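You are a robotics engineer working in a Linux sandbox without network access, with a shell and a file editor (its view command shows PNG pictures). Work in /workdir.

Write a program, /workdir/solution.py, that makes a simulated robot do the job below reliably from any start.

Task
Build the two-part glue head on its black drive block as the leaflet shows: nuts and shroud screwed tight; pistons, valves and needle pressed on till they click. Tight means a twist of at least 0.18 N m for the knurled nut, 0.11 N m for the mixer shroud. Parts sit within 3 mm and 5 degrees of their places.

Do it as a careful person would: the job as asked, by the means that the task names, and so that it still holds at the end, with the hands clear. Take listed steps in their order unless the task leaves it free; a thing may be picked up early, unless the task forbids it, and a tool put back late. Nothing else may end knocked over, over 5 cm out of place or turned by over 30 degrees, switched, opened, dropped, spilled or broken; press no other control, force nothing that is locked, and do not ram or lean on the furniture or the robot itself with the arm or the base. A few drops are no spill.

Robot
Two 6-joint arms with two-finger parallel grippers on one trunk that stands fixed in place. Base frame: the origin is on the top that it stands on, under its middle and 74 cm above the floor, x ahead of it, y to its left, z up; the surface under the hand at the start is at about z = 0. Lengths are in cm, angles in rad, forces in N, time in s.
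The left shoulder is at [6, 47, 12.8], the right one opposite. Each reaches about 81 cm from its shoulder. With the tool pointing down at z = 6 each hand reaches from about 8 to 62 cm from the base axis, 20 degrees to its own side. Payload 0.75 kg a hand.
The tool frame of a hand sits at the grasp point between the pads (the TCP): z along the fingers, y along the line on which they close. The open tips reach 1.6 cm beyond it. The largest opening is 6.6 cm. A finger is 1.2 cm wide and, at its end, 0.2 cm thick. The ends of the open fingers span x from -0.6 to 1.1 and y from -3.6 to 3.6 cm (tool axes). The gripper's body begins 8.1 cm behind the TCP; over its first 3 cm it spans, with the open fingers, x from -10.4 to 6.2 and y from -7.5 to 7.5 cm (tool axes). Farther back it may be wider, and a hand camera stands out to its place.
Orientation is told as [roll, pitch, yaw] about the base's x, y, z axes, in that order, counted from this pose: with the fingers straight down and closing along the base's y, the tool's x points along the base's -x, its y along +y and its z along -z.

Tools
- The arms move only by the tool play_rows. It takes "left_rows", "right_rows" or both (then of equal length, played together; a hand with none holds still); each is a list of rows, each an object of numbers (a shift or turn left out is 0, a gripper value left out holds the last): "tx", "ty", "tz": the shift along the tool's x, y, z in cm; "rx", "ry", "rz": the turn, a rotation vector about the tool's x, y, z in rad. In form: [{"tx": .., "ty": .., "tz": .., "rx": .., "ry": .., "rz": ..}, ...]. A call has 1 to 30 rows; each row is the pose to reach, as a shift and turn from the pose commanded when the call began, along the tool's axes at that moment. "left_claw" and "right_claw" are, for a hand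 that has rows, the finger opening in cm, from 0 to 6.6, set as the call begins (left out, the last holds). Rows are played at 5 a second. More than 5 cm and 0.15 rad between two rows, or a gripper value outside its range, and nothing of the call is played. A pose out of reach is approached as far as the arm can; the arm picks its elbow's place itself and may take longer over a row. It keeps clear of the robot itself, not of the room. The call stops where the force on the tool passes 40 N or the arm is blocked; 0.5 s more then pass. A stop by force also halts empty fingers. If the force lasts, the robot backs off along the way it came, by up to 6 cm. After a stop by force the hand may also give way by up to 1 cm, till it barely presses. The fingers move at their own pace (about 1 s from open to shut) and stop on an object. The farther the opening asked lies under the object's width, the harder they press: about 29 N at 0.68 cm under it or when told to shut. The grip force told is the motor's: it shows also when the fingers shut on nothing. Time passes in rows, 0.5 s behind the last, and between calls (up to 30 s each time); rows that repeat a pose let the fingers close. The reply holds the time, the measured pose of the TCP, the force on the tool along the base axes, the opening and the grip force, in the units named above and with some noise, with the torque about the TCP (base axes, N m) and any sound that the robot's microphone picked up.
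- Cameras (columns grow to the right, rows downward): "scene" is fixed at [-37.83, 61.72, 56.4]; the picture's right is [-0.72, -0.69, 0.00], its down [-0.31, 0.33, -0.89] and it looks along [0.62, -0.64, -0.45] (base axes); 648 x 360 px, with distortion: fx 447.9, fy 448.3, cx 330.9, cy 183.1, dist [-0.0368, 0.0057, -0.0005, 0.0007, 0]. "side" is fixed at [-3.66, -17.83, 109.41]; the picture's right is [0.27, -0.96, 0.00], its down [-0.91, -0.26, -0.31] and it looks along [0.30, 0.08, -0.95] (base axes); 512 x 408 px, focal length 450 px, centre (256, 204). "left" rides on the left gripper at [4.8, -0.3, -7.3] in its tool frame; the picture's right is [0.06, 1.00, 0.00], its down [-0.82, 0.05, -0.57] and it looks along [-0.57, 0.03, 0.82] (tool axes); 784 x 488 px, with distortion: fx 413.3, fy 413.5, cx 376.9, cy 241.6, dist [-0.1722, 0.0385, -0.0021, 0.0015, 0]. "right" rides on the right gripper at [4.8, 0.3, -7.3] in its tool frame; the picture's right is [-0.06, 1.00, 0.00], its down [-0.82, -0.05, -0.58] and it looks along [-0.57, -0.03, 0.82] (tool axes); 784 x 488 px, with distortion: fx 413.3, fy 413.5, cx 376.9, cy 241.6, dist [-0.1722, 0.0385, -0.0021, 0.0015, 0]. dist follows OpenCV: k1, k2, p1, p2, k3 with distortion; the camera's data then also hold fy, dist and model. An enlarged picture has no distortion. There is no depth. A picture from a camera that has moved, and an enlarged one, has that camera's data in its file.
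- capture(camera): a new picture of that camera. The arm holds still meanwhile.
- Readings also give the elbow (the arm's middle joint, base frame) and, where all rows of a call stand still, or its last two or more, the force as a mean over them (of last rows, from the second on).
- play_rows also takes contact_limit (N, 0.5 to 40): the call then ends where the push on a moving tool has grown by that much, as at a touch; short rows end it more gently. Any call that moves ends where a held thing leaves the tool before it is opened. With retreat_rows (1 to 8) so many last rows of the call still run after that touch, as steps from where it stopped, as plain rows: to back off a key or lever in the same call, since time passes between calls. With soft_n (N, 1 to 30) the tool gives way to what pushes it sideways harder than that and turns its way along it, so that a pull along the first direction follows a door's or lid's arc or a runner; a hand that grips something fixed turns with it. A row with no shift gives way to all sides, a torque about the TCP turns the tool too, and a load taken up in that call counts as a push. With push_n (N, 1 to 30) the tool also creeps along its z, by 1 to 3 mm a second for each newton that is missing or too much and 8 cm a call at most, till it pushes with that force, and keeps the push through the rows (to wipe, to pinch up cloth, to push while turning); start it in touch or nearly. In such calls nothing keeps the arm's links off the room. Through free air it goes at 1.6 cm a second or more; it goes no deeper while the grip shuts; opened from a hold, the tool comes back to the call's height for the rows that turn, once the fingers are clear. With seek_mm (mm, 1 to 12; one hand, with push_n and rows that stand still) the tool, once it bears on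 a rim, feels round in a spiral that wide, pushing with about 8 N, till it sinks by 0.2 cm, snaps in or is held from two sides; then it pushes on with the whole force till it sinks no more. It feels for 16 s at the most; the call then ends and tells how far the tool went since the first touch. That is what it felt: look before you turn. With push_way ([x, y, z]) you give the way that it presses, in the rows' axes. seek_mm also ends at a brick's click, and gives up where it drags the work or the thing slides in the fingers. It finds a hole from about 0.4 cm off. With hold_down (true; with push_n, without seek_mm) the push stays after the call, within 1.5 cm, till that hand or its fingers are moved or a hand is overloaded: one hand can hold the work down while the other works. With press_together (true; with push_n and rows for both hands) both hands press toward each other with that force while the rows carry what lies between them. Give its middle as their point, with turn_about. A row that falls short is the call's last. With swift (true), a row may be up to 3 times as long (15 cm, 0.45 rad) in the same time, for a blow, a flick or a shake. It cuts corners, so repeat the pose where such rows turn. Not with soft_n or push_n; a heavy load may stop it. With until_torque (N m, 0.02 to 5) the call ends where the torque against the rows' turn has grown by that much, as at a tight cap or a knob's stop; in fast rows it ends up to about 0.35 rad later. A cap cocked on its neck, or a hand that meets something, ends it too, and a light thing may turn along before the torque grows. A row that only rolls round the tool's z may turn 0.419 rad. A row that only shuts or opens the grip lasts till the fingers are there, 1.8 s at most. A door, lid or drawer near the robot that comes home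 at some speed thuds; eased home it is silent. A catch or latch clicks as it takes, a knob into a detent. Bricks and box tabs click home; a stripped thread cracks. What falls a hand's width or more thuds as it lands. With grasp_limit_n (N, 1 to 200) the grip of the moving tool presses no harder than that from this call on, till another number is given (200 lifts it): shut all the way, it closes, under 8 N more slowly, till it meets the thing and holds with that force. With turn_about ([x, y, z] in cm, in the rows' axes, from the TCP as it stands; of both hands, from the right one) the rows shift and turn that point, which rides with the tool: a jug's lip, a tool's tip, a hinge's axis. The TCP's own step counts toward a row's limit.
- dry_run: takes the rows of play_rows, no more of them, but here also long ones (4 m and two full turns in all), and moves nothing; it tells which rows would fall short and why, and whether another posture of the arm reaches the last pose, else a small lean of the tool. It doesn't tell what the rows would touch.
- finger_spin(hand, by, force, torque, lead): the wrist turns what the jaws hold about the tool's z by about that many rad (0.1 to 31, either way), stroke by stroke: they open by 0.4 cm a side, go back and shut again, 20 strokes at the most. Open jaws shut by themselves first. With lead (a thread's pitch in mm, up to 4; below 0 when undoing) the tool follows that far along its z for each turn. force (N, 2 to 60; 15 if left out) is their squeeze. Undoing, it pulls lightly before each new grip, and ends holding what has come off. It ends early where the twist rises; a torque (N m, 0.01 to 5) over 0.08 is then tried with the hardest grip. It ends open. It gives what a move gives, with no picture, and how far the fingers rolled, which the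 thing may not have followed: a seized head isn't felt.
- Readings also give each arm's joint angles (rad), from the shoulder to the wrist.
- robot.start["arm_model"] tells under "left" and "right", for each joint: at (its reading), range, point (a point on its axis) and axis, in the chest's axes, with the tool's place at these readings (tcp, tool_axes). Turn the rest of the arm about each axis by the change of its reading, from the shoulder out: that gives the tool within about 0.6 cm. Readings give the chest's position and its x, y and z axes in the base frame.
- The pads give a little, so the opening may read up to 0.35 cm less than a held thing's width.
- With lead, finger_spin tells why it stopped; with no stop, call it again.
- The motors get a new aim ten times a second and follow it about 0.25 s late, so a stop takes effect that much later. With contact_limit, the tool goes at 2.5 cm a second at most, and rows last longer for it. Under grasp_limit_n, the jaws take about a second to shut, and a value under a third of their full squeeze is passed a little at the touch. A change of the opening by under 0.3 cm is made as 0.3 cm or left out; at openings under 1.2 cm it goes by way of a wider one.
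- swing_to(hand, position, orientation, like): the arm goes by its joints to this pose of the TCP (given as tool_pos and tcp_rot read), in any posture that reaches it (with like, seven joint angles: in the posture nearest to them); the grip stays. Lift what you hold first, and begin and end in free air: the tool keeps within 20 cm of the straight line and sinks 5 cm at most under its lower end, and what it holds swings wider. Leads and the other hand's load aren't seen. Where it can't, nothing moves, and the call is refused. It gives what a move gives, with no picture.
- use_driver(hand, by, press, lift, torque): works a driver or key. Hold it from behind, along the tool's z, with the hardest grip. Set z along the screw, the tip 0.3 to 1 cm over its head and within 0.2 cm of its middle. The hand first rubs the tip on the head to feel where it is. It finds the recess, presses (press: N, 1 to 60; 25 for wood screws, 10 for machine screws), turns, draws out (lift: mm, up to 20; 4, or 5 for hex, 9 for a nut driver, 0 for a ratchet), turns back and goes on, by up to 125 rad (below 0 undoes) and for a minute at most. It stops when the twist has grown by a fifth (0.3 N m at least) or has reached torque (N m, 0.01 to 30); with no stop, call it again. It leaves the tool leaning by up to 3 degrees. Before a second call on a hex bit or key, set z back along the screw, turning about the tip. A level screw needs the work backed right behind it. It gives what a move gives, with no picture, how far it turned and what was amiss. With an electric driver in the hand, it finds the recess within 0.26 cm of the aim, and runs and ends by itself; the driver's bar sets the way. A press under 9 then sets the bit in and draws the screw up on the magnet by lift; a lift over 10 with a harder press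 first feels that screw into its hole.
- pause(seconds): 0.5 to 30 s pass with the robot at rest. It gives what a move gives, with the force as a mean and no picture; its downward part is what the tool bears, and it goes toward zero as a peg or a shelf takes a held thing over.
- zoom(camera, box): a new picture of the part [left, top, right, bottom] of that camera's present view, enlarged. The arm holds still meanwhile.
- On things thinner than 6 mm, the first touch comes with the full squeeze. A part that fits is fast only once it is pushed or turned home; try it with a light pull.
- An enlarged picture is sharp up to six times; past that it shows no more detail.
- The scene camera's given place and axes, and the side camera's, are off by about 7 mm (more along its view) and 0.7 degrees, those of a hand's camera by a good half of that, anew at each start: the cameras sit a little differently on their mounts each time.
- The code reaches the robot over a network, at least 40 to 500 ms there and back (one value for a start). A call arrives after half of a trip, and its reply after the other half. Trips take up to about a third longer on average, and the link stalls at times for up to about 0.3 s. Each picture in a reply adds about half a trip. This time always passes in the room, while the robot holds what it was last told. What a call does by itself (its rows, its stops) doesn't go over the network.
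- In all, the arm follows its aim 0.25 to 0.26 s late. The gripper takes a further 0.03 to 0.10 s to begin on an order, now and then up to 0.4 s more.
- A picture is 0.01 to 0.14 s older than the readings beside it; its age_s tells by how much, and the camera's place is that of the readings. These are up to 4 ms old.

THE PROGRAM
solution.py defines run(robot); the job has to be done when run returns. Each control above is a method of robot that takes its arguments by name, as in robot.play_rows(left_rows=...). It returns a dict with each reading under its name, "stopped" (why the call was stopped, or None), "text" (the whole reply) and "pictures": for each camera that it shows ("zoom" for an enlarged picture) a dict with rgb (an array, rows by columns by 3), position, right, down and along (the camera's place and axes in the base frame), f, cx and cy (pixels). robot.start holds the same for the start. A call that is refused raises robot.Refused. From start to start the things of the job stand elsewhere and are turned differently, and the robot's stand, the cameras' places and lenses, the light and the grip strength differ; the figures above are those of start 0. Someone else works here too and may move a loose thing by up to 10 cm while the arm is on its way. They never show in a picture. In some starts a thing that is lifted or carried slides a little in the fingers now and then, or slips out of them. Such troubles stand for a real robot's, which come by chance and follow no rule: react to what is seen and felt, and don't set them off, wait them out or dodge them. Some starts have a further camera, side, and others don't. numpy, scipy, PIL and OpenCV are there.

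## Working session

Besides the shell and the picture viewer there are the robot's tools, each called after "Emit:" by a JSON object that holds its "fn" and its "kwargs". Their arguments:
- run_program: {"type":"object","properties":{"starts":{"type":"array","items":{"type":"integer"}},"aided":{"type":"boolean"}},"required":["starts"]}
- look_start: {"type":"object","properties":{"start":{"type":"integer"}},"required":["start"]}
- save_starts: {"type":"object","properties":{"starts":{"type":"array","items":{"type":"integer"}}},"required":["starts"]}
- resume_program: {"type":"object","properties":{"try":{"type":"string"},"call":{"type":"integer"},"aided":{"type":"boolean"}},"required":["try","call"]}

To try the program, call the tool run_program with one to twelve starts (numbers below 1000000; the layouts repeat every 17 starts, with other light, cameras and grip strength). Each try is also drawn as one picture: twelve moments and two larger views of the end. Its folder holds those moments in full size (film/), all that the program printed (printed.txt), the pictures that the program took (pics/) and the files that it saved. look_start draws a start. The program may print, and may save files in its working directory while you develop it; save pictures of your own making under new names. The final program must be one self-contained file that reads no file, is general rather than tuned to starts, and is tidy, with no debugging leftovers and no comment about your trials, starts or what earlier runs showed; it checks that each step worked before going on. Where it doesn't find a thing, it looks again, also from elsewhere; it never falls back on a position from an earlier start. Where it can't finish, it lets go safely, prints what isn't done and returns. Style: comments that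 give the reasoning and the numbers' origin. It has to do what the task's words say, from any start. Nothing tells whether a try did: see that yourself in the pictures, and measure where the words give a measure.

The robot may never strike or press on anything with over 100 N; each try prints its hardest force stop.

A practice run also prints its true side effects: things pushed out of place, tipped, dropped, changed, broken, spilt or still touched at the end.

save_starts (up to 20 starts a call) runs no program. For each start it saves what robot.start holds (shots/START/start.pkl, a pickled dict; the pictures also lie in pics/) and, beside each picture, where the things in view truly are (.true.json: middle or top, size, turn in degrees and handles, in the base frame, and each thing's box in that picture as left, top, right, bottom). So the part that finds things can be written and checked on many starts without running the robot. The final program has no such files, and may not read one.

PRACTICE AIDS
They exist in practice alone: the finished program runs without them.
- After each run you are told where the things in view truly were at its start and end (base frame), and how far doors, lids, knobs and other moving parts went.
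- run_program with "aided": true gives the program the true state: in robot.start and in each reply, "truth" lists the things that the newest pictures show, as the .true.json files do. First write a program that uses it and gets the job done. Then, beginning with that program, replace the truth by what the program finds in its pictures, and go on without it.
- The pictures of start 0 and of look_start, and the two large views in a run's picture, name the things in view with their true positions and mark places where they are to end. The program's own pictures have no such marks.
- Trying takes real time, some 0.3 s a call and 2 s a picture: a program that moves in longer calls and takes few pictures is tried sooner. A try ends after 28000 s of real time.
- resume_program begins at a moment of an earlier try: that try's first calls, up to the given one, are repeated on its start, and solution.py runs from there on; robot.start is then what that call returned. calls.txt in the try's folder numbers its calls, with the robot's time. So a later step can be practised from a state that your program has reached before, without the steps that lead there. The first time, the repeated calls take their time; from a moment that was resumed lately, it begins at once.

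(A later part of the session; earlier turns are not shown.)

```bash
cd /workdir; sed -n 411,800p solution.py
```

```text
    def grip(self, claw, rows=1, **options):
        self.play([self.aim] * rows, claw, **options)


# ---------------------------------------------------------------- the things
# Sizes were measured from close pictures.  Each part has its origin under its middle and its z axis
# pointing up as it is built in.  The block and the manifold have their long side along y.

MAT, PALE, DARK, BLUE, RED, ORANGE, YELLOW, GREEN, UNKNOWN = range(9)


def circle(centre, r):
    """Samples round a level circle: their places, the step from one to the next, and the way outward."""
    count = 32 if r > .5 else 12
    out = about(2, (np.arange(count) + .5) * 2 * np.pi / count)[:, :, 0]
    return centre + r * out, np.cross(Z, out) * 2 * np.pi * r / count, out


def rectangle(centre, u, v):
    """The same for the rectangle with the half sides u and v, leaving out its corners."""
    sides = []
    for across, along in (u, v), (-u, v), (v, u), (-v, u):
        length = np.linalg.norm(along)
        share = np.linspace(-1, 1, min(4 + int(4 * length), 40))[:, None] * max(1 - .5 / length, .7)
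        sides.append(np.broadcast_arrays(centre + across + share * along, (share[1] - share[0]) * along, unit(across)))
    return np.concatenate(sides, axis=1)


def edge(samples, below, above):
    """Edge samples with the normals of the two faces that meet there, each given as (outward, upward)."""
    points, steps, out = samples
    return np.stack([points, steps, below[0] * out + below[1] * Z, above[0] * out + above[1] * Z], 1)


def hole(x, y, z, r, facing=1):
    return edge(circle([x, y, z], r), (0, facing), (0, facing))


def flat_edge(samples, normal):
    """Edge samples of something printed on a flat face."""
    return np.stack(np.broadcast_arrays(*samples[:2], normal, normal), 1)


def bands(r, *heights):
    return [edge(circle(Z * z, r), (1, 0), (1, 0)) for z in heights]


class Kind:
    """A shape, made of lathed bodies (x, y, [(radius, z), ...]) and boxes (half x, half y, z0, z1, chamfer).

    paint: from the bottom up, (up to this z, its colours, colours that it may also show).
    labels: the square letters A (centre, normal, half side); each has a B across the middle.
    hold, width: the height at which the fingers take it, and its width there.
    lying: on its side, the height of its middle and how far its top end points down.
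    fussy: how much it minds being pressed home by a leaning hand.
    flips: whether it can come to stand upside down, and is then the wrong way up.
    """

    def __init__(self, name, lathes=(), boxes=(), paint=(), marks=(), labels=(), hold=0., width=0., lying=None,
                 fussy=0., flips=False):
        self.name, self.boxes, self.paint, self.hold, self.width = name, boxes, paint, hold, width
        self.fussy, self.flips = fussy, flips
        self.lying_height, self.slant = lying or (width / 2, 0.)
        self.lathes = [(np.array([x, y, 0.]), np.array(profile, float)) for x, y, profile in lathes]
        # For collisions everything is a prism: centre, half sizes, radius of its upright edges.
        self.prisms = [([0, 0, (z0 + z1) / 2], [hx, hy, (z1 - z0) / 2], 0) for hx, hy, z0, z1, _ in boxes]
        edges, cones = list(marks), []
        for hx, hy, z0, z1, c in boxes:
            edges += [edge(rectangle(Z * z, X * (hx - less), Y * (hy - less)), *faces) for z, less, faces in (
                (z0, 0, [(0, -1), (1, 0)]), (z1 - c, 0, [(1, 0), (.7, .7)]), (z1, c, [(.7, .7), (0, 1)]))]
        for centre, profile in self.lathes:
            closed = np.r_[profile[:1] * [0, 1], profile, profile[-1:] * [0, 1]]
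            normals = unit(np.diff(closed, axis=0)[:, ::-1] * [1, -1])
            edges += [edge(circle(centre + Z * z, r), *normals[i:i + 2]) for i, (r, z) in enumerate(profile)]
            for (r0, z0), (r1, z1) in zip(profile, profile[1:]):
                if z1 - z0 > .25:
                    r = max(r0, r1)
                    self.prisms.append((centre + Z * (z0 + z1) / 2, [r, r, (z1 - z0) / 2], r))
                    cones.append([*centre[:2], r0, z0, r1, z1])
        self.labels = []
        for centre, normal, half in labels:
            for sign in 1, -1:
                frame = rectangle(np.array(centre) * [1, sign, 1], Y * half, np.cross(normal, Y) * half)
                edges.append(flat_edge(frame, normal))
                self.labels.append((frame[0] - .25 * half * frame[2], normal, sign))
        self.rims, self.cones = np.concatenate(edges), np.reshape(cones, (-1, 6))
        self.foot = 2 * max(self.prisms[0][1][:2])
        self.height = max(centre[2] + half[2] for centre, half, _ in self.prisms)
        self.radius = np.linalg.norm(self.rims[:, 0] - Z * self.height / 2, axis=1).max()

    def coat(self, height):
        """Its colours at a height, and those that it may also show there."""
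        return next((list(own), list(allowed)) for top, own, allowed in self.paint if height <= top)

    def balls(self):
        """Balls (x, y, z, radius) that roughly fill it, for while it is carried."""
        balls = []
        for centre, half, _ in self.prisms:
            r = min(half[:2])
            for y in np.linspace(r - half[1], half[1] - r, 1 + int(2 * (half[1] - r) / 1.5)):
                for z in np.linspace(-1, 1, 3) * max(half[2] - .7 * r, 0):
                    balls.append([centre[0], centre[1] + y, centre[2] + z, min(r, half[2] + .3 * r)])
        return np.unique(balls, axis=0)

    def edges(self, eye):
        """Edge samples that face the eye: places, steps, and weights, which are halved inside the outline."""
        facing = np.einsum('ik,ijk->ij', unit(eye - self.rims[:, 0]), self.rims[:, 2:])
        seen = facing.max(1) > .12
        found = [(self.rims[seen, 0], self.rims[seen, 1], np.where(facing[seen].min(1) < 0, 1, .5))]
        for x, y, r0, z0, r1, z1 in self.cones:   # the two lines along which the eye grazes a cone
            cosine = (r0 + (r1 - r0) * (eye[2] - z0) / (z1 - z0)) / np.hypot(eye[0] - x, eye[1] - y)
            count = 3 + int(3 * (z1 - z0))
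            for sign in (1, -1) * int(abs(cosine) < 1):
                out = about(2, np.arctan2(eye[1] - y, eye[0] - x) + sign * np.arccos(cosine))[:, 0]
                step = (out * (r1 - r0) + Z * (z1 - z0)) / count
                found.append(([x, y, z0] + out * r0 + np.outer(np.arange(count) + .5, step),
                              np.tile(step, (count, 1)), np.ones(count)))
        return [np.concatenate(column) for column in zip(*found)]

    def hides(self, eye, points):
        """Which points it hides from the eye; its own surface doesn't count."""
        ray = points - eye
        ray[np.abs(ray) < 1e-9] = 1e-9
        x, y, r0, z0, r1, z1 = self.cones.T[:, :, None]
        ends = (np.array([z0 + .01, z1 - .01]) - eye[2]) / ray[:, 2]
        first, last = np.maximum(ends.min(0), 0), np.minimum(ends.max(0), 1)
        nearest = ((x - eye[0]) * ray[:, 0] + (y - eye[1]) * ray[:, 1]) / (ray[:, :2] ** 2).sum(1)
        at = eye + np.array([first, last, np.clip(nearest, first, last)])[..., None] * ray
        within = np.hypot(at[..., 0] - x, at[..., 1] - y) < r0 + (r1 - r0) * (at[..., 2] - z0) / (z1 - z0) - .03
        hidden = (within & (first < last)).any((0, 1))
        for hx, hy, z0, z1, c in self.boxes:
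            c = c / 2 + .03
            ends = (np.array([[[c - hx, c - hy, z0 + .01]], [[hx - c, hy - c, z1 - c]]]) - eye) / ray
            hidden |= np.maximum(ends.min(0).max(1), 0) < np.minimum(ends.max(0).min(1), 1)
        return hidden


def turned(name, profile, **more):
    return Kind(name, [(0, 0, profile)], **more)


def barrel(name, r, colour):
    return turned(name, [(r, 0), (r, 4.94), (r - .06, 5)], paint=[(5, [colour], [DARK])], hold=3.5, width=2 * r,
                  marks=bands(r, .7, 4.4) + [hole(0, 0, 5, r - .26), hole(0, 0, 0, r - .26, -1)])


def piston(name, r, bore):
    return turned(name, [(r, 0), (r, 1.62), (r - .18, 1.8)], paint=[(1.8, [PALE], [DARK])], hold=1., width=2 * r,
                  marks=bands(r, .39, .59, 1.19, 1.4) + [hole(0, 0, 0, bore, -1)], flips=True)


TIE_ROD = [(.6, 3.4), (.6, 8.4), (.4, 8.4), (.4, 9.9), (.29, 9.9), (.29, 11.5), (.2, 11.6)]
BLOCK = Kind('drive block',
             [(0, 6.4, TIE_ROD), (0, -6.4, TIE_ROD),
              (0, 2.1, [(.75, 3.4), (.75, 4.6), (.35, 4.6), (.35, 5.48), (.23, 5.6)]),
              (0, -2.1, [(.65, 3.4), (.65, 4.6), (.25, 4.6), (.25, 5.48), (.13, 5.6)])],
             [(4.2, 9.4, 0, .8, .1), (2.5, 7.6, .8, 3.4, .15)],
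             paint=[(.9, [PALE], [DARK]), (3.5, [DARK], []), (12, [PALE, DARK], [MAT])], hold=3.2,
             marks=[hole(x, y, 1.03, .17) for x in (-3.4, 3.4) for y in (-8.6, 8.6)], labels=[([-2.5, 2, 2], -X, .65)])
PISTONS = LARGE_PISTON, SMALL_PISTON = piston('large piston', 1.36, .37), piston('small piston', .96, .27)
RESIN_BARREL, HARDENER_BARREL = barrel('resin barrel', 1.8, BLUE), barrel('hardener barrel', 1.4, RED)
OUTLET = [(1.28, 2.5), (1.28, 4.23), (.89, 4.23), (.89, 5.06), (.4, 5.06), (.4, 5.85), (.25, 6)]
MANIFOLD = Kind('manifold', [(0, 0, OUTLET)], [(2, 7.6, .5, 2.5, .08)],
                paint=[(6, [PALE], [DARK, BLUE, RED])], hold=1.5, width=4.,
                marks=[hole(0, sign * y, 2.5, r) for y, r in ((2.9, .81), (6.4, .43)) for sign in (1, -1)],
                labels=[([-1.2, 4.5, 2.5], Z, .5), ([-2, 2.1, 1.47], -X, .7)])
NUT = turned('knurled nut', [(.74, 0), (.74, .88), (1.25, .88), (1.25, 2.06)], paint=[(2.1, [YELLOW], [DARK, ORANGE])],
             marks=[hole(0, 0, 2.06, .32), hole(0, 0, 0, .32, -1)], hold=1.5, width=2.5, lying=(1.05, -.5),
             flips=True)
VALVE = turned('check valve', [(.6, 0), (.68, .08), (.68, 1.85), (.75, 1.85), (.75, 2.8), (.7, 2.86)],
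               paint=[(1.85, [PALE, DARK], [MAT]), (2.9, [ORANGE], [RED, YELLOW, DARK])],
               marks=bands(.68, .28, .44, .72, .88) + [hole(0, 0, 2.86, .29)], hold=2.4, width=1.5, lying=(.73, -.038),
               fussy=14., flips=True)
MIXER = turned('mixer tube', [(.86, 0), (.86, 1.12), (.52, 1.54), (.52, 5.9), (.47, 6), (.28, 6), (.28, 6.68)],
               paint=[(6.7, [PALE], [DARK, GREEN])], hold=3.6, width=1.04, lying=(.7, .071))
SHROUD = turned('mixer shroud', [(1.34, 0), (1.34, 2.4), (1.06, 2.4), (1.06, 5.6)], paint=[(5.6, [DARK], [PALE])],
                marks=[hole(0, 0, 5.6, .61), hole(0, 0, 0, 1.14, -1)], hold=3.9, width=2.12, lying=(1.3, .087),
                flips=True)
NEEDLE = turned('dosing needle', [(.6, 0), (.6, 1.29), (.2, 1.74), (.06, 1.74), (.06, 2.7)],
                paint=[(1.74, [GREEN], [DARK]), (2.7, [PALE], [MAT, DARK])], hold=.75, width=1.2)
NOZZLE = turned('top of the shroud, with the tip of the mixer', marks=[hole(0, 0, 1.87, .61)], profile=[
    (1.06, 0), (1.06, 1.87), (.52, 1.87), (.52, 3), (.43, 3.1), (.28, 3.1), (.28, 3.7), (.2, 3.78)])
NOZZLE_BELOW_NEEDLE = 2.94
PEG_BOARD = Kind('peg board', boxes=[(2.8, 8.5, 0, .75, .08)], paint=[(2, [PALE], [DARK])], hold=.6)
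# Its pegs hardly show, but are in the way.
PEG_BOARD.prisms += [([0, y, 1.2], [r, r, .5], r) for y, r in ((0, .95), (5.6, .35), (-5.6, .35))]
# The leaflet's frame lies in its sheet: origin in the middle of its lower edge, z up the slope.
LEAFLET = Kind('leaflet', boxes=[(.2, 21, 0, 32.3, 0)], paint=[(33, [PALE], range(DARK, UNKNOWN))], hold=2.,
               marks=[flat_edge(rectangle([-.2, 0, 16.15], Y * 21, Z * 16.15), -X)], lying=(13.24, -.96))
STAND = Kind('stand of an arm, with its clamp',
             [(0, 0, [(10.5, 0), (10.5, .7), (7, .7), (7, 18)]), (-15.5, 0, [(6.5, 0), (6.5, 2)])])
# The robot refuses to bring a hand into these, round its post and its stands; mapped with dry_run.
POST = turned('post', [(5.9, 0), (5.9, 5.6), (3.6, 5.6), (3.6, 14)])
KEEP_OUT = turned('zone round a stand', [(7, 0), (7, 18)])
KEEP_OUT.prisms = [([2.55, 0, 6.9], [8.4, 9.75, 3.45], 7.3)]
STANDS = np.array([[6, 47, 0], [6, -47, 0]])


class Thing:
    def __init__(self, kind, where, margin=.25):
        self.kind, self.pose = kind, where
        self.margin = margin   # how far off its place may be, sideways
        self.home = False      # whether it is built in for good
        self.turned = 0.       # how far it has been screwed
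        self.troubles = 0      # how often the present work on it has gone wrong
        self.pushes = 0        # how often it has been pushed since it was put in

    @property
    def middle(self):
        return carry(self.pose, Z * self.kind.height / 2)


# A nut lies either aslant on both its ends, or level on its rim alone.
STANDING, LYING, UPSIDE_DOWN, ON_RIM = range(4)


def resting(kind, place, heading, attitude):
    """The pose of a thing that rests on the table with its middle over a place."""
    tilt, height = {STANDING: (0, kind.height / 2), LYING: (np.pi / 2 + kind.slant, kind.lying_height),
                    UPSIDE_DOWN: (np.pi, kind.height / 2), ON_RIM: (np.pi / 2, kind.width / 2)}[attitude]
    R = about(2, heading) @ about(1, tilt)
    return pose(np.r_[place, height] - R[:, 2] * kind.height / 2, R)


def is_lying(where):
    return abs(where[2, 2]) < .85


def is_upright(where):
    return where[2, 2] >= .85


# ---------------------------------------------------------------- keeping clear

def finger_balls():
    """One shut finger as balls.  Rows: z, its two edges in x, its inner and outer face in y."""
    sections = np.array([[1.5, -.35, .85, 0, .2], [.6, -.6, 1.1, .08, .42], [-.5, -.9, 1.3, .2, .8],
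                         [-2, -1.5, 1.7, .35, 1.4], [-4, -2.3, 2.3, .55, 2.2], [-7, -2.8, 2.8, .7, 2.7]])[::-1]
    balls = []
    for z in (1.5, 1., .5, 0, -.6, -1.3, -2.2, -3.3, -4.6, -6.2):
        x0, x1, inner, outer = (np.interp(z, sections[:, 0], column) for column in sections.T[1:])
        r = (outer - inner) / 2
        balls += [[x, inner + r, z, r] for x in np.linspace(x0 + r, x1 - r, 3)]
    return np.array(balls)


FINGER = finger_balls()
# The rail of the fingers, the camera on +x, the housing on -x and the wrist, each with 0.4 cm to spare.
HAND_BODY = np.array([[x, y, -9.3, 2.2] for x in (-1, .6) for y in np.linspace(-6.1, 6.1, 6)]
                     + [[4.9, 0, -8.3, 1.7], [3.2, 0, -10.5, 2], [-8.4, 0, -12, 3.7], [-4.4, 0, -12.5, 3.7],
                        [0, 0, -13, 4], [0, 0, -17, 4], [0, 0, -20.5, 4]])


JOINT_LEVERS = np.array([45., 45, 40, 18, 20, 9])   # cm that the hand sweeps per rad of each joint
CRUISING_HEIGHT = 8.   # clears the tallest loose part, wherever someone may have put it


def arm_balls(arm, postures, opening, load):
    """For each posture, the middles of the balls that fill hand, load and forearm; and their radii."""
    balls = np.concatenate([FINGER, FINGER * [1, -1, 1, 1], HAND_BODY] + [load] * (load is not None))
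    spread = np.r_[np.repeat([.5, -.5], len(FINGER)), np.zeros(len(balls) - 2 * len(FINGER))]
    elbow, wrist, T = arm.true.links(np.atleast_2d(postures))
    hand = carry(T, balls[:, :3]) + spread[:, None] * (T[:, :3, 1] * np.reshape(opening, (-1, 1)))[:, None]
    forearm = wrist[:, None] + np.linspace(.15, .9, 5)[:, None] * (elbow - wrist)[:, None]
    return np.concatenate([hand, forearm], 1), np.r_[balls[:, 3], [4] * 5]


class Room:
    """What the arms have to keep clear of: the table and a list of things."""

    def __init__(self, things):
        self.solids = [(inverse(thing.pose @ pose(centre)), np.array(half) - [r, r, 0], r, thing.margin,
                        carry(thing.pose, centre), np.linalg.norm(half))
                       for thing in things for centre, half, r in thing.kind.prisms]

    def distance(self, points, beyond=5.):
        """Distance of points from the nearest thing, exact up to `beyond`."""
        flat = points.reshape(-1, 3).astype(np.float32)
        nearest = np.full(len(flat), beyond, np.float32)
        for to_local, half, r, margin, centre, size in self.solids:
            reach = size + margin + beyond
            near = np.flatnonzero(np.abs(flat[:, 2] - centre[2]) < reach)
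            near = near[np.abs(flat[near, 1] - centre[1]) < reach]
            out = np.abs(carry(to_local, flat[near])) - half
            side = np.hypot(np.maximum(out[:, 0], 0), np.maximum(out[:, 1], 0)) - r - margin
            side += np.minimum(out[:, :2].max(1), 0)
            away = np.hypot(np.maximum(side, 0), np.maximum(out[:, 2], 0)) + np.minimum(np.maximum(side, out[:, 2]), 0)
            nearest[near] = np.minimum(nearest[near], away)
        return nearest.reshape(points.shape[:-1])

    def clearance(self, arm, postures, opening, load=None):
        """For each posture, the least room round hand, forearm and the balls of a load; 3 at most."""
        points, radii = arm_balls(arm, postures, opening, load)
        # The robot judges by its own model of the arm how near the hand is to a stand.
        told = points + (arm.chain.tool(postures) - arm.tool(postures))[..., None, :3, 3]
        room = np.min([self.distance(points, 7.), ROUND_STANDS.distance(told, 7.), points[..., 2]], axis=0)
        return np.minimum((room - radii).min(1), 3)

    def route(self, arm, goal, opening, load=None):
        """A joint path from where the arm stands to the goal, by way of a lazily checked road map."""
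        ends = np.array([arm.q, goal])
        random = np.random.default_rng(0)

        def lowest(postures):
            points, radii = arm_balls(arm, postures, opening, load)
            return (points[..., 2] - radii).min(1)

        at_ends, tight, low = arm.tool(ends), self.clearance(arm, ends, opening, load), lowest(ends)

        def passable(a, b):
            q = np.linspace(a, b, 3 + int(np.abs(b - a) @ JOINT_LEVERS / 1.2))
            # The arm cuts corners by up to 2 cm at speed; only near the ends may there be less room.
            from_ends = arm.tool(q)[:, None, :3, 3] - at_ends[:, :3, 3]
            height = np.minimum(low - 1.5 + np.linalg.norm(from_ends[..., :2], axis=2), CRUISING_HEIGHT).min(1)
            room = np.minimum(tight - .25 + .2 * np.linalg.norm(from_ends, axis=2), 2.2).min(1)
            return (lowest(q) > height).all() and (self.clearance(arm, q, opening, load) > room).all()

        if passable(*ends):
            return [goal]
        above = arm.reach_for([shifted(T, Z * up) for T in at_ends for up in (2, 5, 9, 14)])
        nodes = np.r_[ends, above[joint_room(above) > -.06]]
        blocked, checked = {(0, 1)}, set()
        for spread in (0, .15, .3, .5):
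            if spread:
                near = nodes[random.integers(min(len(nodes), 10), size=(2, 70))]
                more = near[0] + random.random((70, 1)) ** 2 * (near[1] - near[0]) + random.normal(0, spread, (70, 6))
                more = np.clip(more - [0, spread, 0, 0, 0, 0], JOINT_LOW, JOINT_HIGH)
                nodes = np.r_[nodes, more[self.clearance(arm, more, opening, load) > 2.4][:25]]
            length = np.linalg.norm((nodes[:, None] - nodes) * JOINT_LEVERS, axis=2) + 4
            for _ in range(150):
                for i, j in blocked:
                    length[i, j] = length[j, i] = 0
                before = dijkstra(length, indices=1, return_predecessors=True)[1]
                path = [0]
                while before[path[-1]] >= 0:
                    path.append(before[path[-1]])
                if path[-1] != 1:
                    break
                for leg in zip(path, path[1:]):
                    if leg not in checked and not passable(*nodes[list(leg)]):
                        blocked.add(leg)
                        break
                    checked.add(leg)
                else:
                    return list(nodes[path[1:]])
        raise Trouble('no free way for the arm')


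ROUND_STANDS = Room([Thing(KEEP_OUT, pose(place), .45) for place in STANDS])


def way_up(tool, rise):
    """The tool poses by which a hand leaves a part: straight up, or back along its fingers under a keep-out zone."""
    if np.linalg.norm((tool[..., None, :3, 3] - STANDS)[..., :2], axis=-1).min(initial=99) > 16:
        return [shifted(tool, Z * rise)]
    return [shifted(tool, 1.3 * Z), shifted(tool, 1.3 * Z) @ pose(-Z * rise)]


# ---------------------------------------------------------------- choosing grasps
# The fingers close across a part's axis, and the hand may lean against that axis by any angle.  A
# lying part is taken with a slanted hand, which is slanted the other way once the part is upright.

LEANS = np.radians([0, 12, 24, 35, 45, 55, 68, 90, 112, 125, 140, 180,
                    -12, -24, -35, -45, -55, -68, -90, -112, -125, -140])
SPARE = .7   # the least by which the fingers open wider than the part


class Grasp:
    """A way to hold a part: the tool's pose in the part's frame, and what speaks against it."""

    def __init__(self, frame, hold, pinch, width, cost, makeshift=False):
        R = frame @ TOOL_DOWN
        self.pose = pose(Z * hold - R @ pinch, R)
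        self.hold, self.width, self.cost, self.makeshift = hold, width, cost, makeshift


def proper_grasps(kind):
    """The grasps in which a part can be built in."""
    if kind is MANIFOLD:   # by its sides, or from anywhere by its round boss
        holds = ([(heading, kind.hold, kind.width, 0) for heading in (np.pi / 2, -np.pi / 2)]
                 + [(heading, 3.5, 2.56, 1.5) for heading in np.arange(0, 6.28, np.pi / 6)])
    else:
        holds = [(0, kind.hold, kind.width, 0)]
    # The part's axis passes through the middle of the pads, or nearer their tips if it lies low.
    # With a positive lean the camera is above the hand at the seat, and sees more.
    return [Grasp(about(2, heading) @ about(1, lean), hold, [across, 0, along], width,
                  cost + more + abs(np.sin(lean)) + .4 * (lean < 0))
            for heading, hold, width, cost in holds for across, along, more in ((.2, .9, 0), (.3, 1.2, .5))
            for lean in LEANS if kind is not MANIFOLD or abs(lean) < 1]
```

```bash
cd /workdir; sed -n 801,1140p solution.py
```

```text
def overturning_grasps(kind):
    """Grasps by the foot of a part that stands upside down, which only serve to move it or lay it down."""
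    width = max(kind.foot, kind.width)   # leaning pads reach down to its wider end
    return [Grasp(about(1, np.pi - lean), .55, [.2, 0, 1], width, 1, True) for lean in LEANS if abs(lean) < 1.3]


def makeshift_grasps(arms, room, kind, where):
    """Grasps that only take a lying part out of a tight corner: off its middle, askew or by its ends.

    They are found by drawing many at random, and again near the best of those.
    """
    first, last = (.4, .9) if kind is NEEDLE else (.5, kind.height - .4)
    by_ends = kind is not NEEDLE and kind.height + SPARE < OPEN

    def grasp(draw):
        hold, skew, lean, across, along, side, way = draw
        hold, skew, width = first + hold * (last - first), skew - .5, max(kind.width, kind.foot)
        if by_ends and way > .7:
            hold, skew, width = kind.height / 2, skew / 2 + np.pi / 2, kind.height
        frame = about(0, skew) @ about(1, (.6 + 1.95 * lean) * (1 if side > .5 else -1))
        askew = min(abs(skew), abs(skew - np.pi / 2))
        return Grasp(frame, hold, [.65 * across - .05, 0, 1 + .35 * along], width + 1.6 * askew, 1 + 2 * askew, True)

    draws = CHANCE.random((400, 7))
    for spread in .15, .08, .04, 0:
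        grasps = [grasp(draw) for draw in draws]
        costs = Station(arms, room, grasps, kind, where, least=-3).costs.min(0) + [g.cost for g in grasps]
        best = np.argsort(costs)[:15]
        draws = np.r_[draws[best], np.clip(np.repeat(draws[best], 12, 0) + CHANCE.normal(0, spread, (180, 7)), 0, 1)]
    return [grasps[i] for i in best]


def rolls_of(kind, where, step):
    """The poses of a part that look the same, as far as a grasp can make use of them, and their costs."""
    if kind is MANIFOLD:
        angles = costs = np.zeros(1)
    elif is_lying(where):   # the fingers have to close nearly level
        slopes = np.tile([0, .15, -.15, .3, -.3], 2)
        angles, costs = np.arctan2(where[2, 1], where[2, 0]) + np.repeat([0, np.pi], 5) + slopes, 3 * np.abs(slopes)
    else:
        angles = np.arange(0, 6.28, step)
        costs = 0 * angles
    return where @ pose(rotation=about(2, angles)), costs


def reach_costs(arm, room, tools, openings, rise, least):
    """What speaks against coming down to each tool pose from `rise` above; inf if it can't be done."""
    costs = np.full(len(tools), np.inf)
    good = np.flatnonzero(tools[:, 2, 2] < -.3)
    q = arm.solve(np.array([tools[good], *way_up(tools[good], rise / 2), way_up(tools[good], rise)[-1]]))
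    joints = joint_room(q).min(0)
    fine = (joints > 0) & (np.nan_to_num(np.abs(np.diff(q, axis=0))).max((0, 2), initial=0) < .6)
    if fine.any():
        good, q, joints = good[fine], q[:, fine], joints[fine]
        clear = np.min([room.clearance(arm, level, openings[good]) for level in q]
                       + [room.clearance(arm, q[0], openings[good] - SPARE)], axis=0)
        # Near the stretched arm and the straight wrist, small steps of the tool are large ones of the joints.
        awkward = (np.maximum(1 - joints / .06, 0) + np.maximum(1 - q[0, :, 2], 0) * 2
                   + np.maximum(.6 - q[0, :, 4], 0) * 2 + np.abs(q[0, :, 3]) * .15 + np.abs(q[0, :, 5]) * .05)
        tight = .5 / (np.maximum(clear, 0) + .15) - 40 * np.minimum(clear, 0)
        costs[good] = np.where(clear > least, awkward + tight, np.inf)
    return costs


class Station:
    """A pose at which a part is taken or left.  For each arm and grasp: its cost, and how the part is rolled.

    A clearance just under nothing only eats into the margins, and is let pass as a last resort.
    whim adds chance costs of up to that size, by which the hand comes from another side.
    """

    def __init__(self, arms, room, grasps, kind, where, rise=0., step=.2, least=-.15, whim=0.):
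        self.pose = where
        # High enough for the fingertips to clear the part's highest point.
        self.rise = max(rise, 2.2 + max(where[2, 2] * (end - kind.hold) for end in (0, kind.height))
                        + kind.width / 2 * is_lying(where))
        rolls, slopes = rolls_of(kind, where, step)
        usable = [i for i, grasp in enumerate(grasps) if not (grasp.makeshift and is_upright(where))]
        tools = np.concatenate([rolls @ grasps[i].pose for i in usable])
        openings = np.repeat([grasps[i].width + SPARE for i in usable], len(rolls))
        costs = np.full((len(arms), len(grasps), len(rolls)), np.inf)
        costs[:, usable] = np.reshape([reach_costs(arm, room, tools, openings, self.rise, least) for arm in arms],
                                      (len(arms), -1, len(rolls))) + slopes
        costs += whim / 2 * (CHANCE.random((len(arms), len(grasps), 1)) + CHANCE.random((len(arms), 1, len(rolls))))
        self.costs, self.rolled = costs.min(2), rolls[costs.argmin(2)]


def stopovers(room, kind, attitude):
    """Free places on the table at which a part can change hands or be taken anew."""
    lying = attitude in (LYING, ON_RIM)
    grid = np.array([[x, y, .6] for x in np.arange(13, 40., 1.5) for y in np.arange(-39, 39.1, 1.5)])
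    size = 7.6 if kind is MANIFOLD else max(kind.height * lying, kind.width) / 2
    spare = room.distance(grid, 14.) - size
    best = {np.argmax(np.minimum(spare, 6) - .2 * np.linalg.norm(grid[:, :2] - wish, axis=1))
            for wish in ([24, 15], [24, -15], [31, 0], [24, 30], [24, -30])}
    return [resting(kind, grid[i, :2], heading, attitude) for i in best if spare[i] > 1.5
            for heading in (np.arange(0, 6.28, np.pi / 3) if lying or kind is MANIFOLD else [0])]


class Carry:
    """The first leg of the cheapest way that takes a part from where it is to its seat.

    Setting it down on the way costs as much as a quite awkward grasp, and more if it is laid down, as
    it may roll.  If the seat isn't ready yet, `later` is the room as it will be by then, and the part
    only goes to a stopover.
    """

    def __init__(self, arms, room, kind, where, seat, rise, later=None, whim=0.):
        grasps = proper_grasps(kind)
        layovers = [(None, 0), (STANDING, 4.)]
        if kind is not MANIFOLD or is_lying(where):
            layovers.append((ON_RIM if kind is NUT else LYING, 6.))
        if not is_lying(where) and not is_upright(where):
            grasps += overturning_grasps(kind)
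            layovers.append((UPSIDE_DOWN, 6.))
        start = Station(arms, room, grasps, kind, where, whim=whim)
        if is_lying(where) and kind is not MANIFOLD and start.costs.min() > 4:
            grasps += makeshift_grasps(arms, room, kind, where)
            start = Station(arms, room, grasps, kind, where, whim=whim)
        stations, tolls = [start, Station(arms, later or room, grasps, kind, seat, rise, whim=whim)], [0, 0]
        stations[1].costs += kind.fussy * np.hypot(*np.array([grasp.pose[2, :2] for grasp in grasps]).T)
        for attitude, toll in layovers:
            if attitude is not None:
                more = [Station(arms, later or room, grasps, kind, place, step=.4)
                        for place in stopovers(later or room, kind, attitude)]
                stations, tolls = stations + more, tolls + [toll] * len(more)
            costs = np.array([station.costs for station in stations])
            legs = (costs[:, None] + costs + [grasp.cost for grasp in grasps]).reshape(len(costs), len(costs), -1)
            lengths = legs.min(2) + np.array(tolls)
            lengths[:, 0] = np.inf
            totals = lengths[0] + dijkstra(lengths.T, indices=1)
            if later:
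                totals[1] = np.inf
            to = totals.argmin()
            if totals[to] < 7 + toll or np.isinf(start.costs).all():
                break
        arm, grasp = np.unravel_index(legs[0, to].argmin(), start.costs.shape)
        self.cost, self.arm, self.grasp, self.to_seat = totals[to], arms[arm], grasps[grasp], to == 1
        self.start, self.goal = start.rolled[arm, grasp], stations[to].rolled[arm, grasp]
        self.lift, self.rise = start.rise, stations[to].rise


# ---------------------------------------------------------------- pictures

# What one shut finger and its carriage cover, as seen from the camera; triangulated, in the tool's frame.
FINGER_OUTLINE = np.array([[.8, 0, 1.7], [2.1, 2.2, -3.6], [2.3, 8, -3.6], [-3.4, 8, -6.5], [-3.4, .8, -6.5],
                           [-.3, 0, 1.75], [.8, 0, 1.7]])


class View:
    """A picture of a hand's camera, with the posture in which it was taken."""

    def __init__(self, arm, picture):
        self.arm, self.opening = arm, arm.opening
        axes = Rotation.from_matrix(np.column_stack([picture[name] for name in ('right', 'down', 'along')]))
        self.q = arm.chain.solve(pose(picture['position'], axes.as_matrix()) @ inverse(arm.told_mount))
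        self.rgb = cv2.GaussianBlur(np.ascontiguousarray(picture['rgb'], np.uint8), (0, 0), .7)
        self.focal = np.array([picture['f'], picture.get('fy') or picture['f']], np.float32)
        self.centre = np.array([picture['cx'], picture['cy']], np.float32)
        self.lens = [float(k) for k in picture.get('dist', [0] * 4)][:4]
        self.colours = None
        self.place()

    def place(self):
        """Works out where the camera was and what the fingers cover, by the arm's present calibration."""
        self.tool = self.arm.tool(self.q)
        self.pose = self.tool @ self.arm.mount
        self.free = np.ones(self.rgb.shape[:2], np.uint8)
        outline = np.linspace(FINGER_OUTLINE[:-1], FINGER_OUTLINE[1:], 8, axis=1).reshape(-1, 3) + Y * self.opening / 2
        for sign in 1, -1:
            cv2.fillPoly(self.free, [self.pixels(carry(self.tool, outline * [1, sign, 1])).astype(np.int32)], 0)
        self.free = cv2.erode(self.free, np.ones((11, 11), np.uint8))

    def pixels(self, points):
        """Where points of the base frame show.  Those behind the camera land far outside the picture."""
        x, y, z = np.moveaxis(carry(inverse(self.pose).astype(points.dtype), points), -1, 0)
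        z = np.maximum(z, .3 * np.hypot(x, y) + 1e-3)
        x, y = x / z, y / z
        k1, k2, p1, p2 = self.lens
        rr = x * x + y * y
        grow = 1 + rr * (k1 + k2 * rr) + 2 * (p1 * y + p2 * x)
        return np.stack([x * grow + p2 * rr, y * grow + p1 * rr], -1) * self.focal + self.centre

    def shows(self, points):
        """Which points are in the picture and not behind a finger.  Between the pads nothing is."""
        pixels = self.pixels(points)
        between = np.abs(carry(inverse(self.tool), points)[..., 1]) < self.opening / 2 + .25
        half = np.divide(self.rgb.shape[1::-1], 2)
        inside = (np.abs(pixels - half) < half - 4).all(-1)
        return inside & (between | (pick(self.free, pixels, 0) > 0))

    def edge_peaks(self, pixels, normals, reach):
        """The strongest edges that cross each normal: their distances along it, and strengths from 0 to 1."""
        steps = np.arange(-reach - 2, reach + 3)
        lines = pixels[:, None] + steps[:, None] * normals[:, None]
        profile = sum(cv2.remap(self.rgb, (lines + aside * normals[:, None, ::-1] * [1, -1]).astype(np.float32), None,
                                cv2.INTER_LINEAR, borderMode=cv2.BORDER_REPLICATE) / 3 for aside in (-1.5, 0, 1.5))
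        slope = np.linalg.norm(profile[:, 2:] - profile[:, :-2], axis=2)
        before, at, after = slope[:, :-2], slope[:, 1:-1], slope[:, 2:]
        offsets = steps[2:-2] + np.clip((before - after) / np.minimum(2 * (before - 2 * at + after), -1e-6), -.5, .5)
        contrast = (at > before) * (at >= after) * at / (profile[:, 2:-2].mean(2) + 40)
        best = np.argsort(-contrast, axis=1)[:, :7]
        contrast = np.take_along_axis(contrast, best, 1)
        return np.take_along_axis(offsets, best, 1), contrast ** 2 / (contrast ** 2 + .18 ** 2)

    def unexplained(self, known):
        """The colour of each pixel, or UNKNOWN where a finger or a known thing accounts for it."""
        if self.colours is None:
            self.colours = colours_of(self.rgb, self.free == 0)
        colours = np.where(self.free > 0, self.colours, UNKNOWN).astype(np.uint8)
        for thing in known:
            expected = np.zeros_like(colours)   # one bit for each colour
            every = [PALE, DARK] + [colour for _, own, allowed in thing.kind.paint for colour in (*own, *allowed)]
            for centre, (hx, hy, hz), r in thing.kind.prisms:
                rim = circle(centre, r + .15)[0] if r else rectangle(centre, X * (hx + .3), Y * (hy + .3))[0]
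                patches = [(np.linspace(rim - Z * hz, rim + Z * hz, 2 + int(hz / 2)), every)]
                if not r and hx > 1:   # a flat top shows its own coat only, so a part that lies on it stands out
                    top = rectangle(centre + Z * hz, X * (hx - .2), Y * (hy - .2))[0]
                    patches.append((top, sum(thing.kind.coat(centre[2]), [])))
                for points, shown in patches:
                    points = carry(thing.pose, points)
                    points = points[(points - self.pose[:3, 3]) @ self.pose[:3, 2] > 1]
                    if len(points):
                        cv2.fillConvexPoly(expected, cv2.convexHull(self.pixels(points).astype(np.int32)),
                                           sum(1 << colour for colour in set(shown)))
            colours[expected >> colours & 1 > 0] = UNKNOWN
        return colours


def pick(image, pixels, outside):
    """The values of an image at pixels."""
    column, row = np.moveaxis((pixels + 1.5).astype(np.int32), -1, 0)
    framed = cv2.copyMakeBorder(image, 1, 1, 1, 1, cv2.BORDER_CONSTANT, value=outside)
    return framed[np.clip(row, 0, len(framed) - 1), np.clip(column, 0, framed.shape[1] - 1)]


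# Logarithms of red over green and of blue over green, less the mat's own, which takes out the colour cast.
# Orange is there twice, as it washes out in bright light.
GREY_RED = .52
HUES = [(MAT, 0, 0), (PALE, GREY_RED, .06), (BLUE, .1, .45), (RED, 1.15, .05), (ORANGE, 1.05, -.4),
        (ORANGE, .8, -.2), (YELLOW, .62, -.5), (GREEN, -.3, -.27)]


def colours_of(rgb, fingers):
    """Names the colour of each pixel.  Greys are pale or dark by comparison with the mat.

    How strong the colours are is told by how far the grey of the fingers lies from the mat's green.
    """
    light = np.log(rgb + np.float32(10))
    r, g, b = (some := light[::5, ::5].reshape(-1, 3)).T
    usual = np.log([[60., 100, 93]] * 100)   # counts only if hardly any mat is in view
    light -= np.median(np.r_[some[(g - r > .2) & (np.abs(g - b - .08) < .25)], usual], axis=0)
    red, blue = light[..., 0] - light[..., 1], light[..., 2] - light[..., 1]
    red *= GREY_RED / np.clip(np.median(red[fingers]), .48, .9)
    nearest = np.argmin([(red - u) ** 2 + 3 * (blue - v) ** 2 for _, u, v in HUES], 0)
    colours = np.array([hue[0] for hue in HUES], np.uint8)[nearest]
    colours[(colours == PALE) & (light.mean(2) < .27)] = DARK
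    return colours


def viewpoints(arm, room, target, distances, slant=.6):
    """Postures in which the camera sees the target just beyond the fingertips, from many sides."""
    side, tilt, spin, far = np.random.default_rng(0).random((4, 600))
    R = about(2, 6.28 * side) @ about(1, slant * np.sqrt(tilt)) @ about(2, 6.28 * spin) @ about(0, np.pi)
    eyes = target - R[:, :, 2] * np.interp(far, [0, 1], distances)[:, None]
    postures = arm.solve(pose(eyes, R @ about(0, -.1)) @ inverse(arm.mount))
    postures = postures[(joint_room(postures) > .05) & (np.abs(postures[:, [3, 5]]) < [1.3, 1.7]).all(1)]
    return postures[room.clearance(arm, postures, OPEN) > 2.5]


# ---------------------------------------------------------------- measuring a thing

class Fit:
    """Lays a thing's edges onto those in the pictures.

    The thing may shift along, and turn about, the axes of `frame`; `play` is how far it is expected to,
    for each of the six.  Gives the pose, the share of its edges that were found (quality), how much
    of them was in view (amount), and how well the six are then known (information).
    """

    def __init__(self, thing, views, frame, play, others=(), starts=16):
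        self.thing, self.frame, self.play = thing, frame, np.array(play, float)
        self.pose, self.quality, self.amount, self.information = thing.pose, 0., 0., np.zeros((6, 6))
        self.others = [other for other in others if other is not thing]
        u = np.random.default_rng(0).normal(size=(starts, 6)) * (np.arange(starts) > 0)[:, None]
        at = np.zeros(6)
        # Edges draw the model from ever less far.  The first round is run from many places at once.
        for reach, shares in (2.8, (.45, .35, .25, .18, .12, .08, .05, 0)), (.4, (.1, .05, 0, 0)), (0, (0, 0, 0)):
            seen = [found for view in views for found in self.sample(view, at, reach)]
            if not seen:
                return
            J, weight, offsets, strength = (np.concatenate(column) for column in zip(*seen))
            for share in shares:
                blur = np.hypot(share * np.linalg.norm(J, axis=1), 1.)
                apart = offsets - ((u - at) @ J.T)[..., None]
                pull = strength * np.exp(-.5 * (apart / blur[:, None]) ** 2)
                total = pull.sum(2)
                trust = weight / (total + .15) / blur ** 2
                information = np.einsum('si,ij,ik->sjk', trust * total, J, J, optimize=True)
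                drawn = (trust * (pull * apart).sum(2)) @ J - u
                u = u + np.linalg.solve(information + np.eye(6), drawn[..., None])[..., 0]
            found = np.minimum(total, 1) @ weight
            best = np.argmax(found - .25 * (u ** 2).sum(1))
            at, u = u[best], u[[best]]
        self.pose, self.amount, self.quality = self.moved(at), weight.sum(), found[0] / weight.sum()
        self.motion, self.information = at * self.play, information[0] / np.outer(self.play, self.play)

    def moved(self, u):
        step = u * self.play
        return self.frame @ pose(step[..., :3], turn(step[..., 3:])) @ inverse(self.frame) @ self.thing.pose

    def sample(self, view, u, reach):
        """For the edge samples that a view shows: how they move with u, their weights, and the edges near."""
        T, eye, kind = self.moved(u), view.pose[:3, 3], self.thing.kind
        points, steps, weight = kind.edges(carry(inverse(T), eye))
        seen = np.flatnonzero(view.shows(carry(T, points)))
        for other in [Thing(kind, T)] + self.others:
            sight = unit(carry(T, Z * kind.height / 2) - eye)
            if len(seen) and np.linalg.norm(np.cross(other.middle - eye, sight)) < kind.radius + other.kind.radius:
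                to_other = inverse(other.pose)
                seen = seen[~other.kind.hides(carry(to_other, eye), carry(to_other @ T, points[seen]))]
        if len(seen) < 5:
            return []
        points, steps, weight = points[seen], steps[seen], weight[seen]
        pixels = view.pixels(carry(T, points))
        along = (view.pixels(carry(T, points + steps * .1)) - pixels) * 10
        normals = unit(along[:, ::-1] * [1, -1])
        J = ((view.pixels(carry(self.moved(u + .01 * np.eye(6)), points)) - pixels) * normals).sum(2).T * 100
        # Samples less than 8 pixels apart tell much the same.
        weight = weight * np.minimum(np.linalg.norm(along, axis=1) / 8, 1)
        span = int(min(reach * np.linalg.norm(J, axis=1).max(), 45)) + 4
        return [(J, weight, *view.edge_peaks(pixels, normals, span))]


# ---------------------------------------------------------------- finding a thing

# How far back things are looked for.  Only a part that rolls gets behind the robot's post, where the
# pale floor beyond the table's edge may look like one.
```

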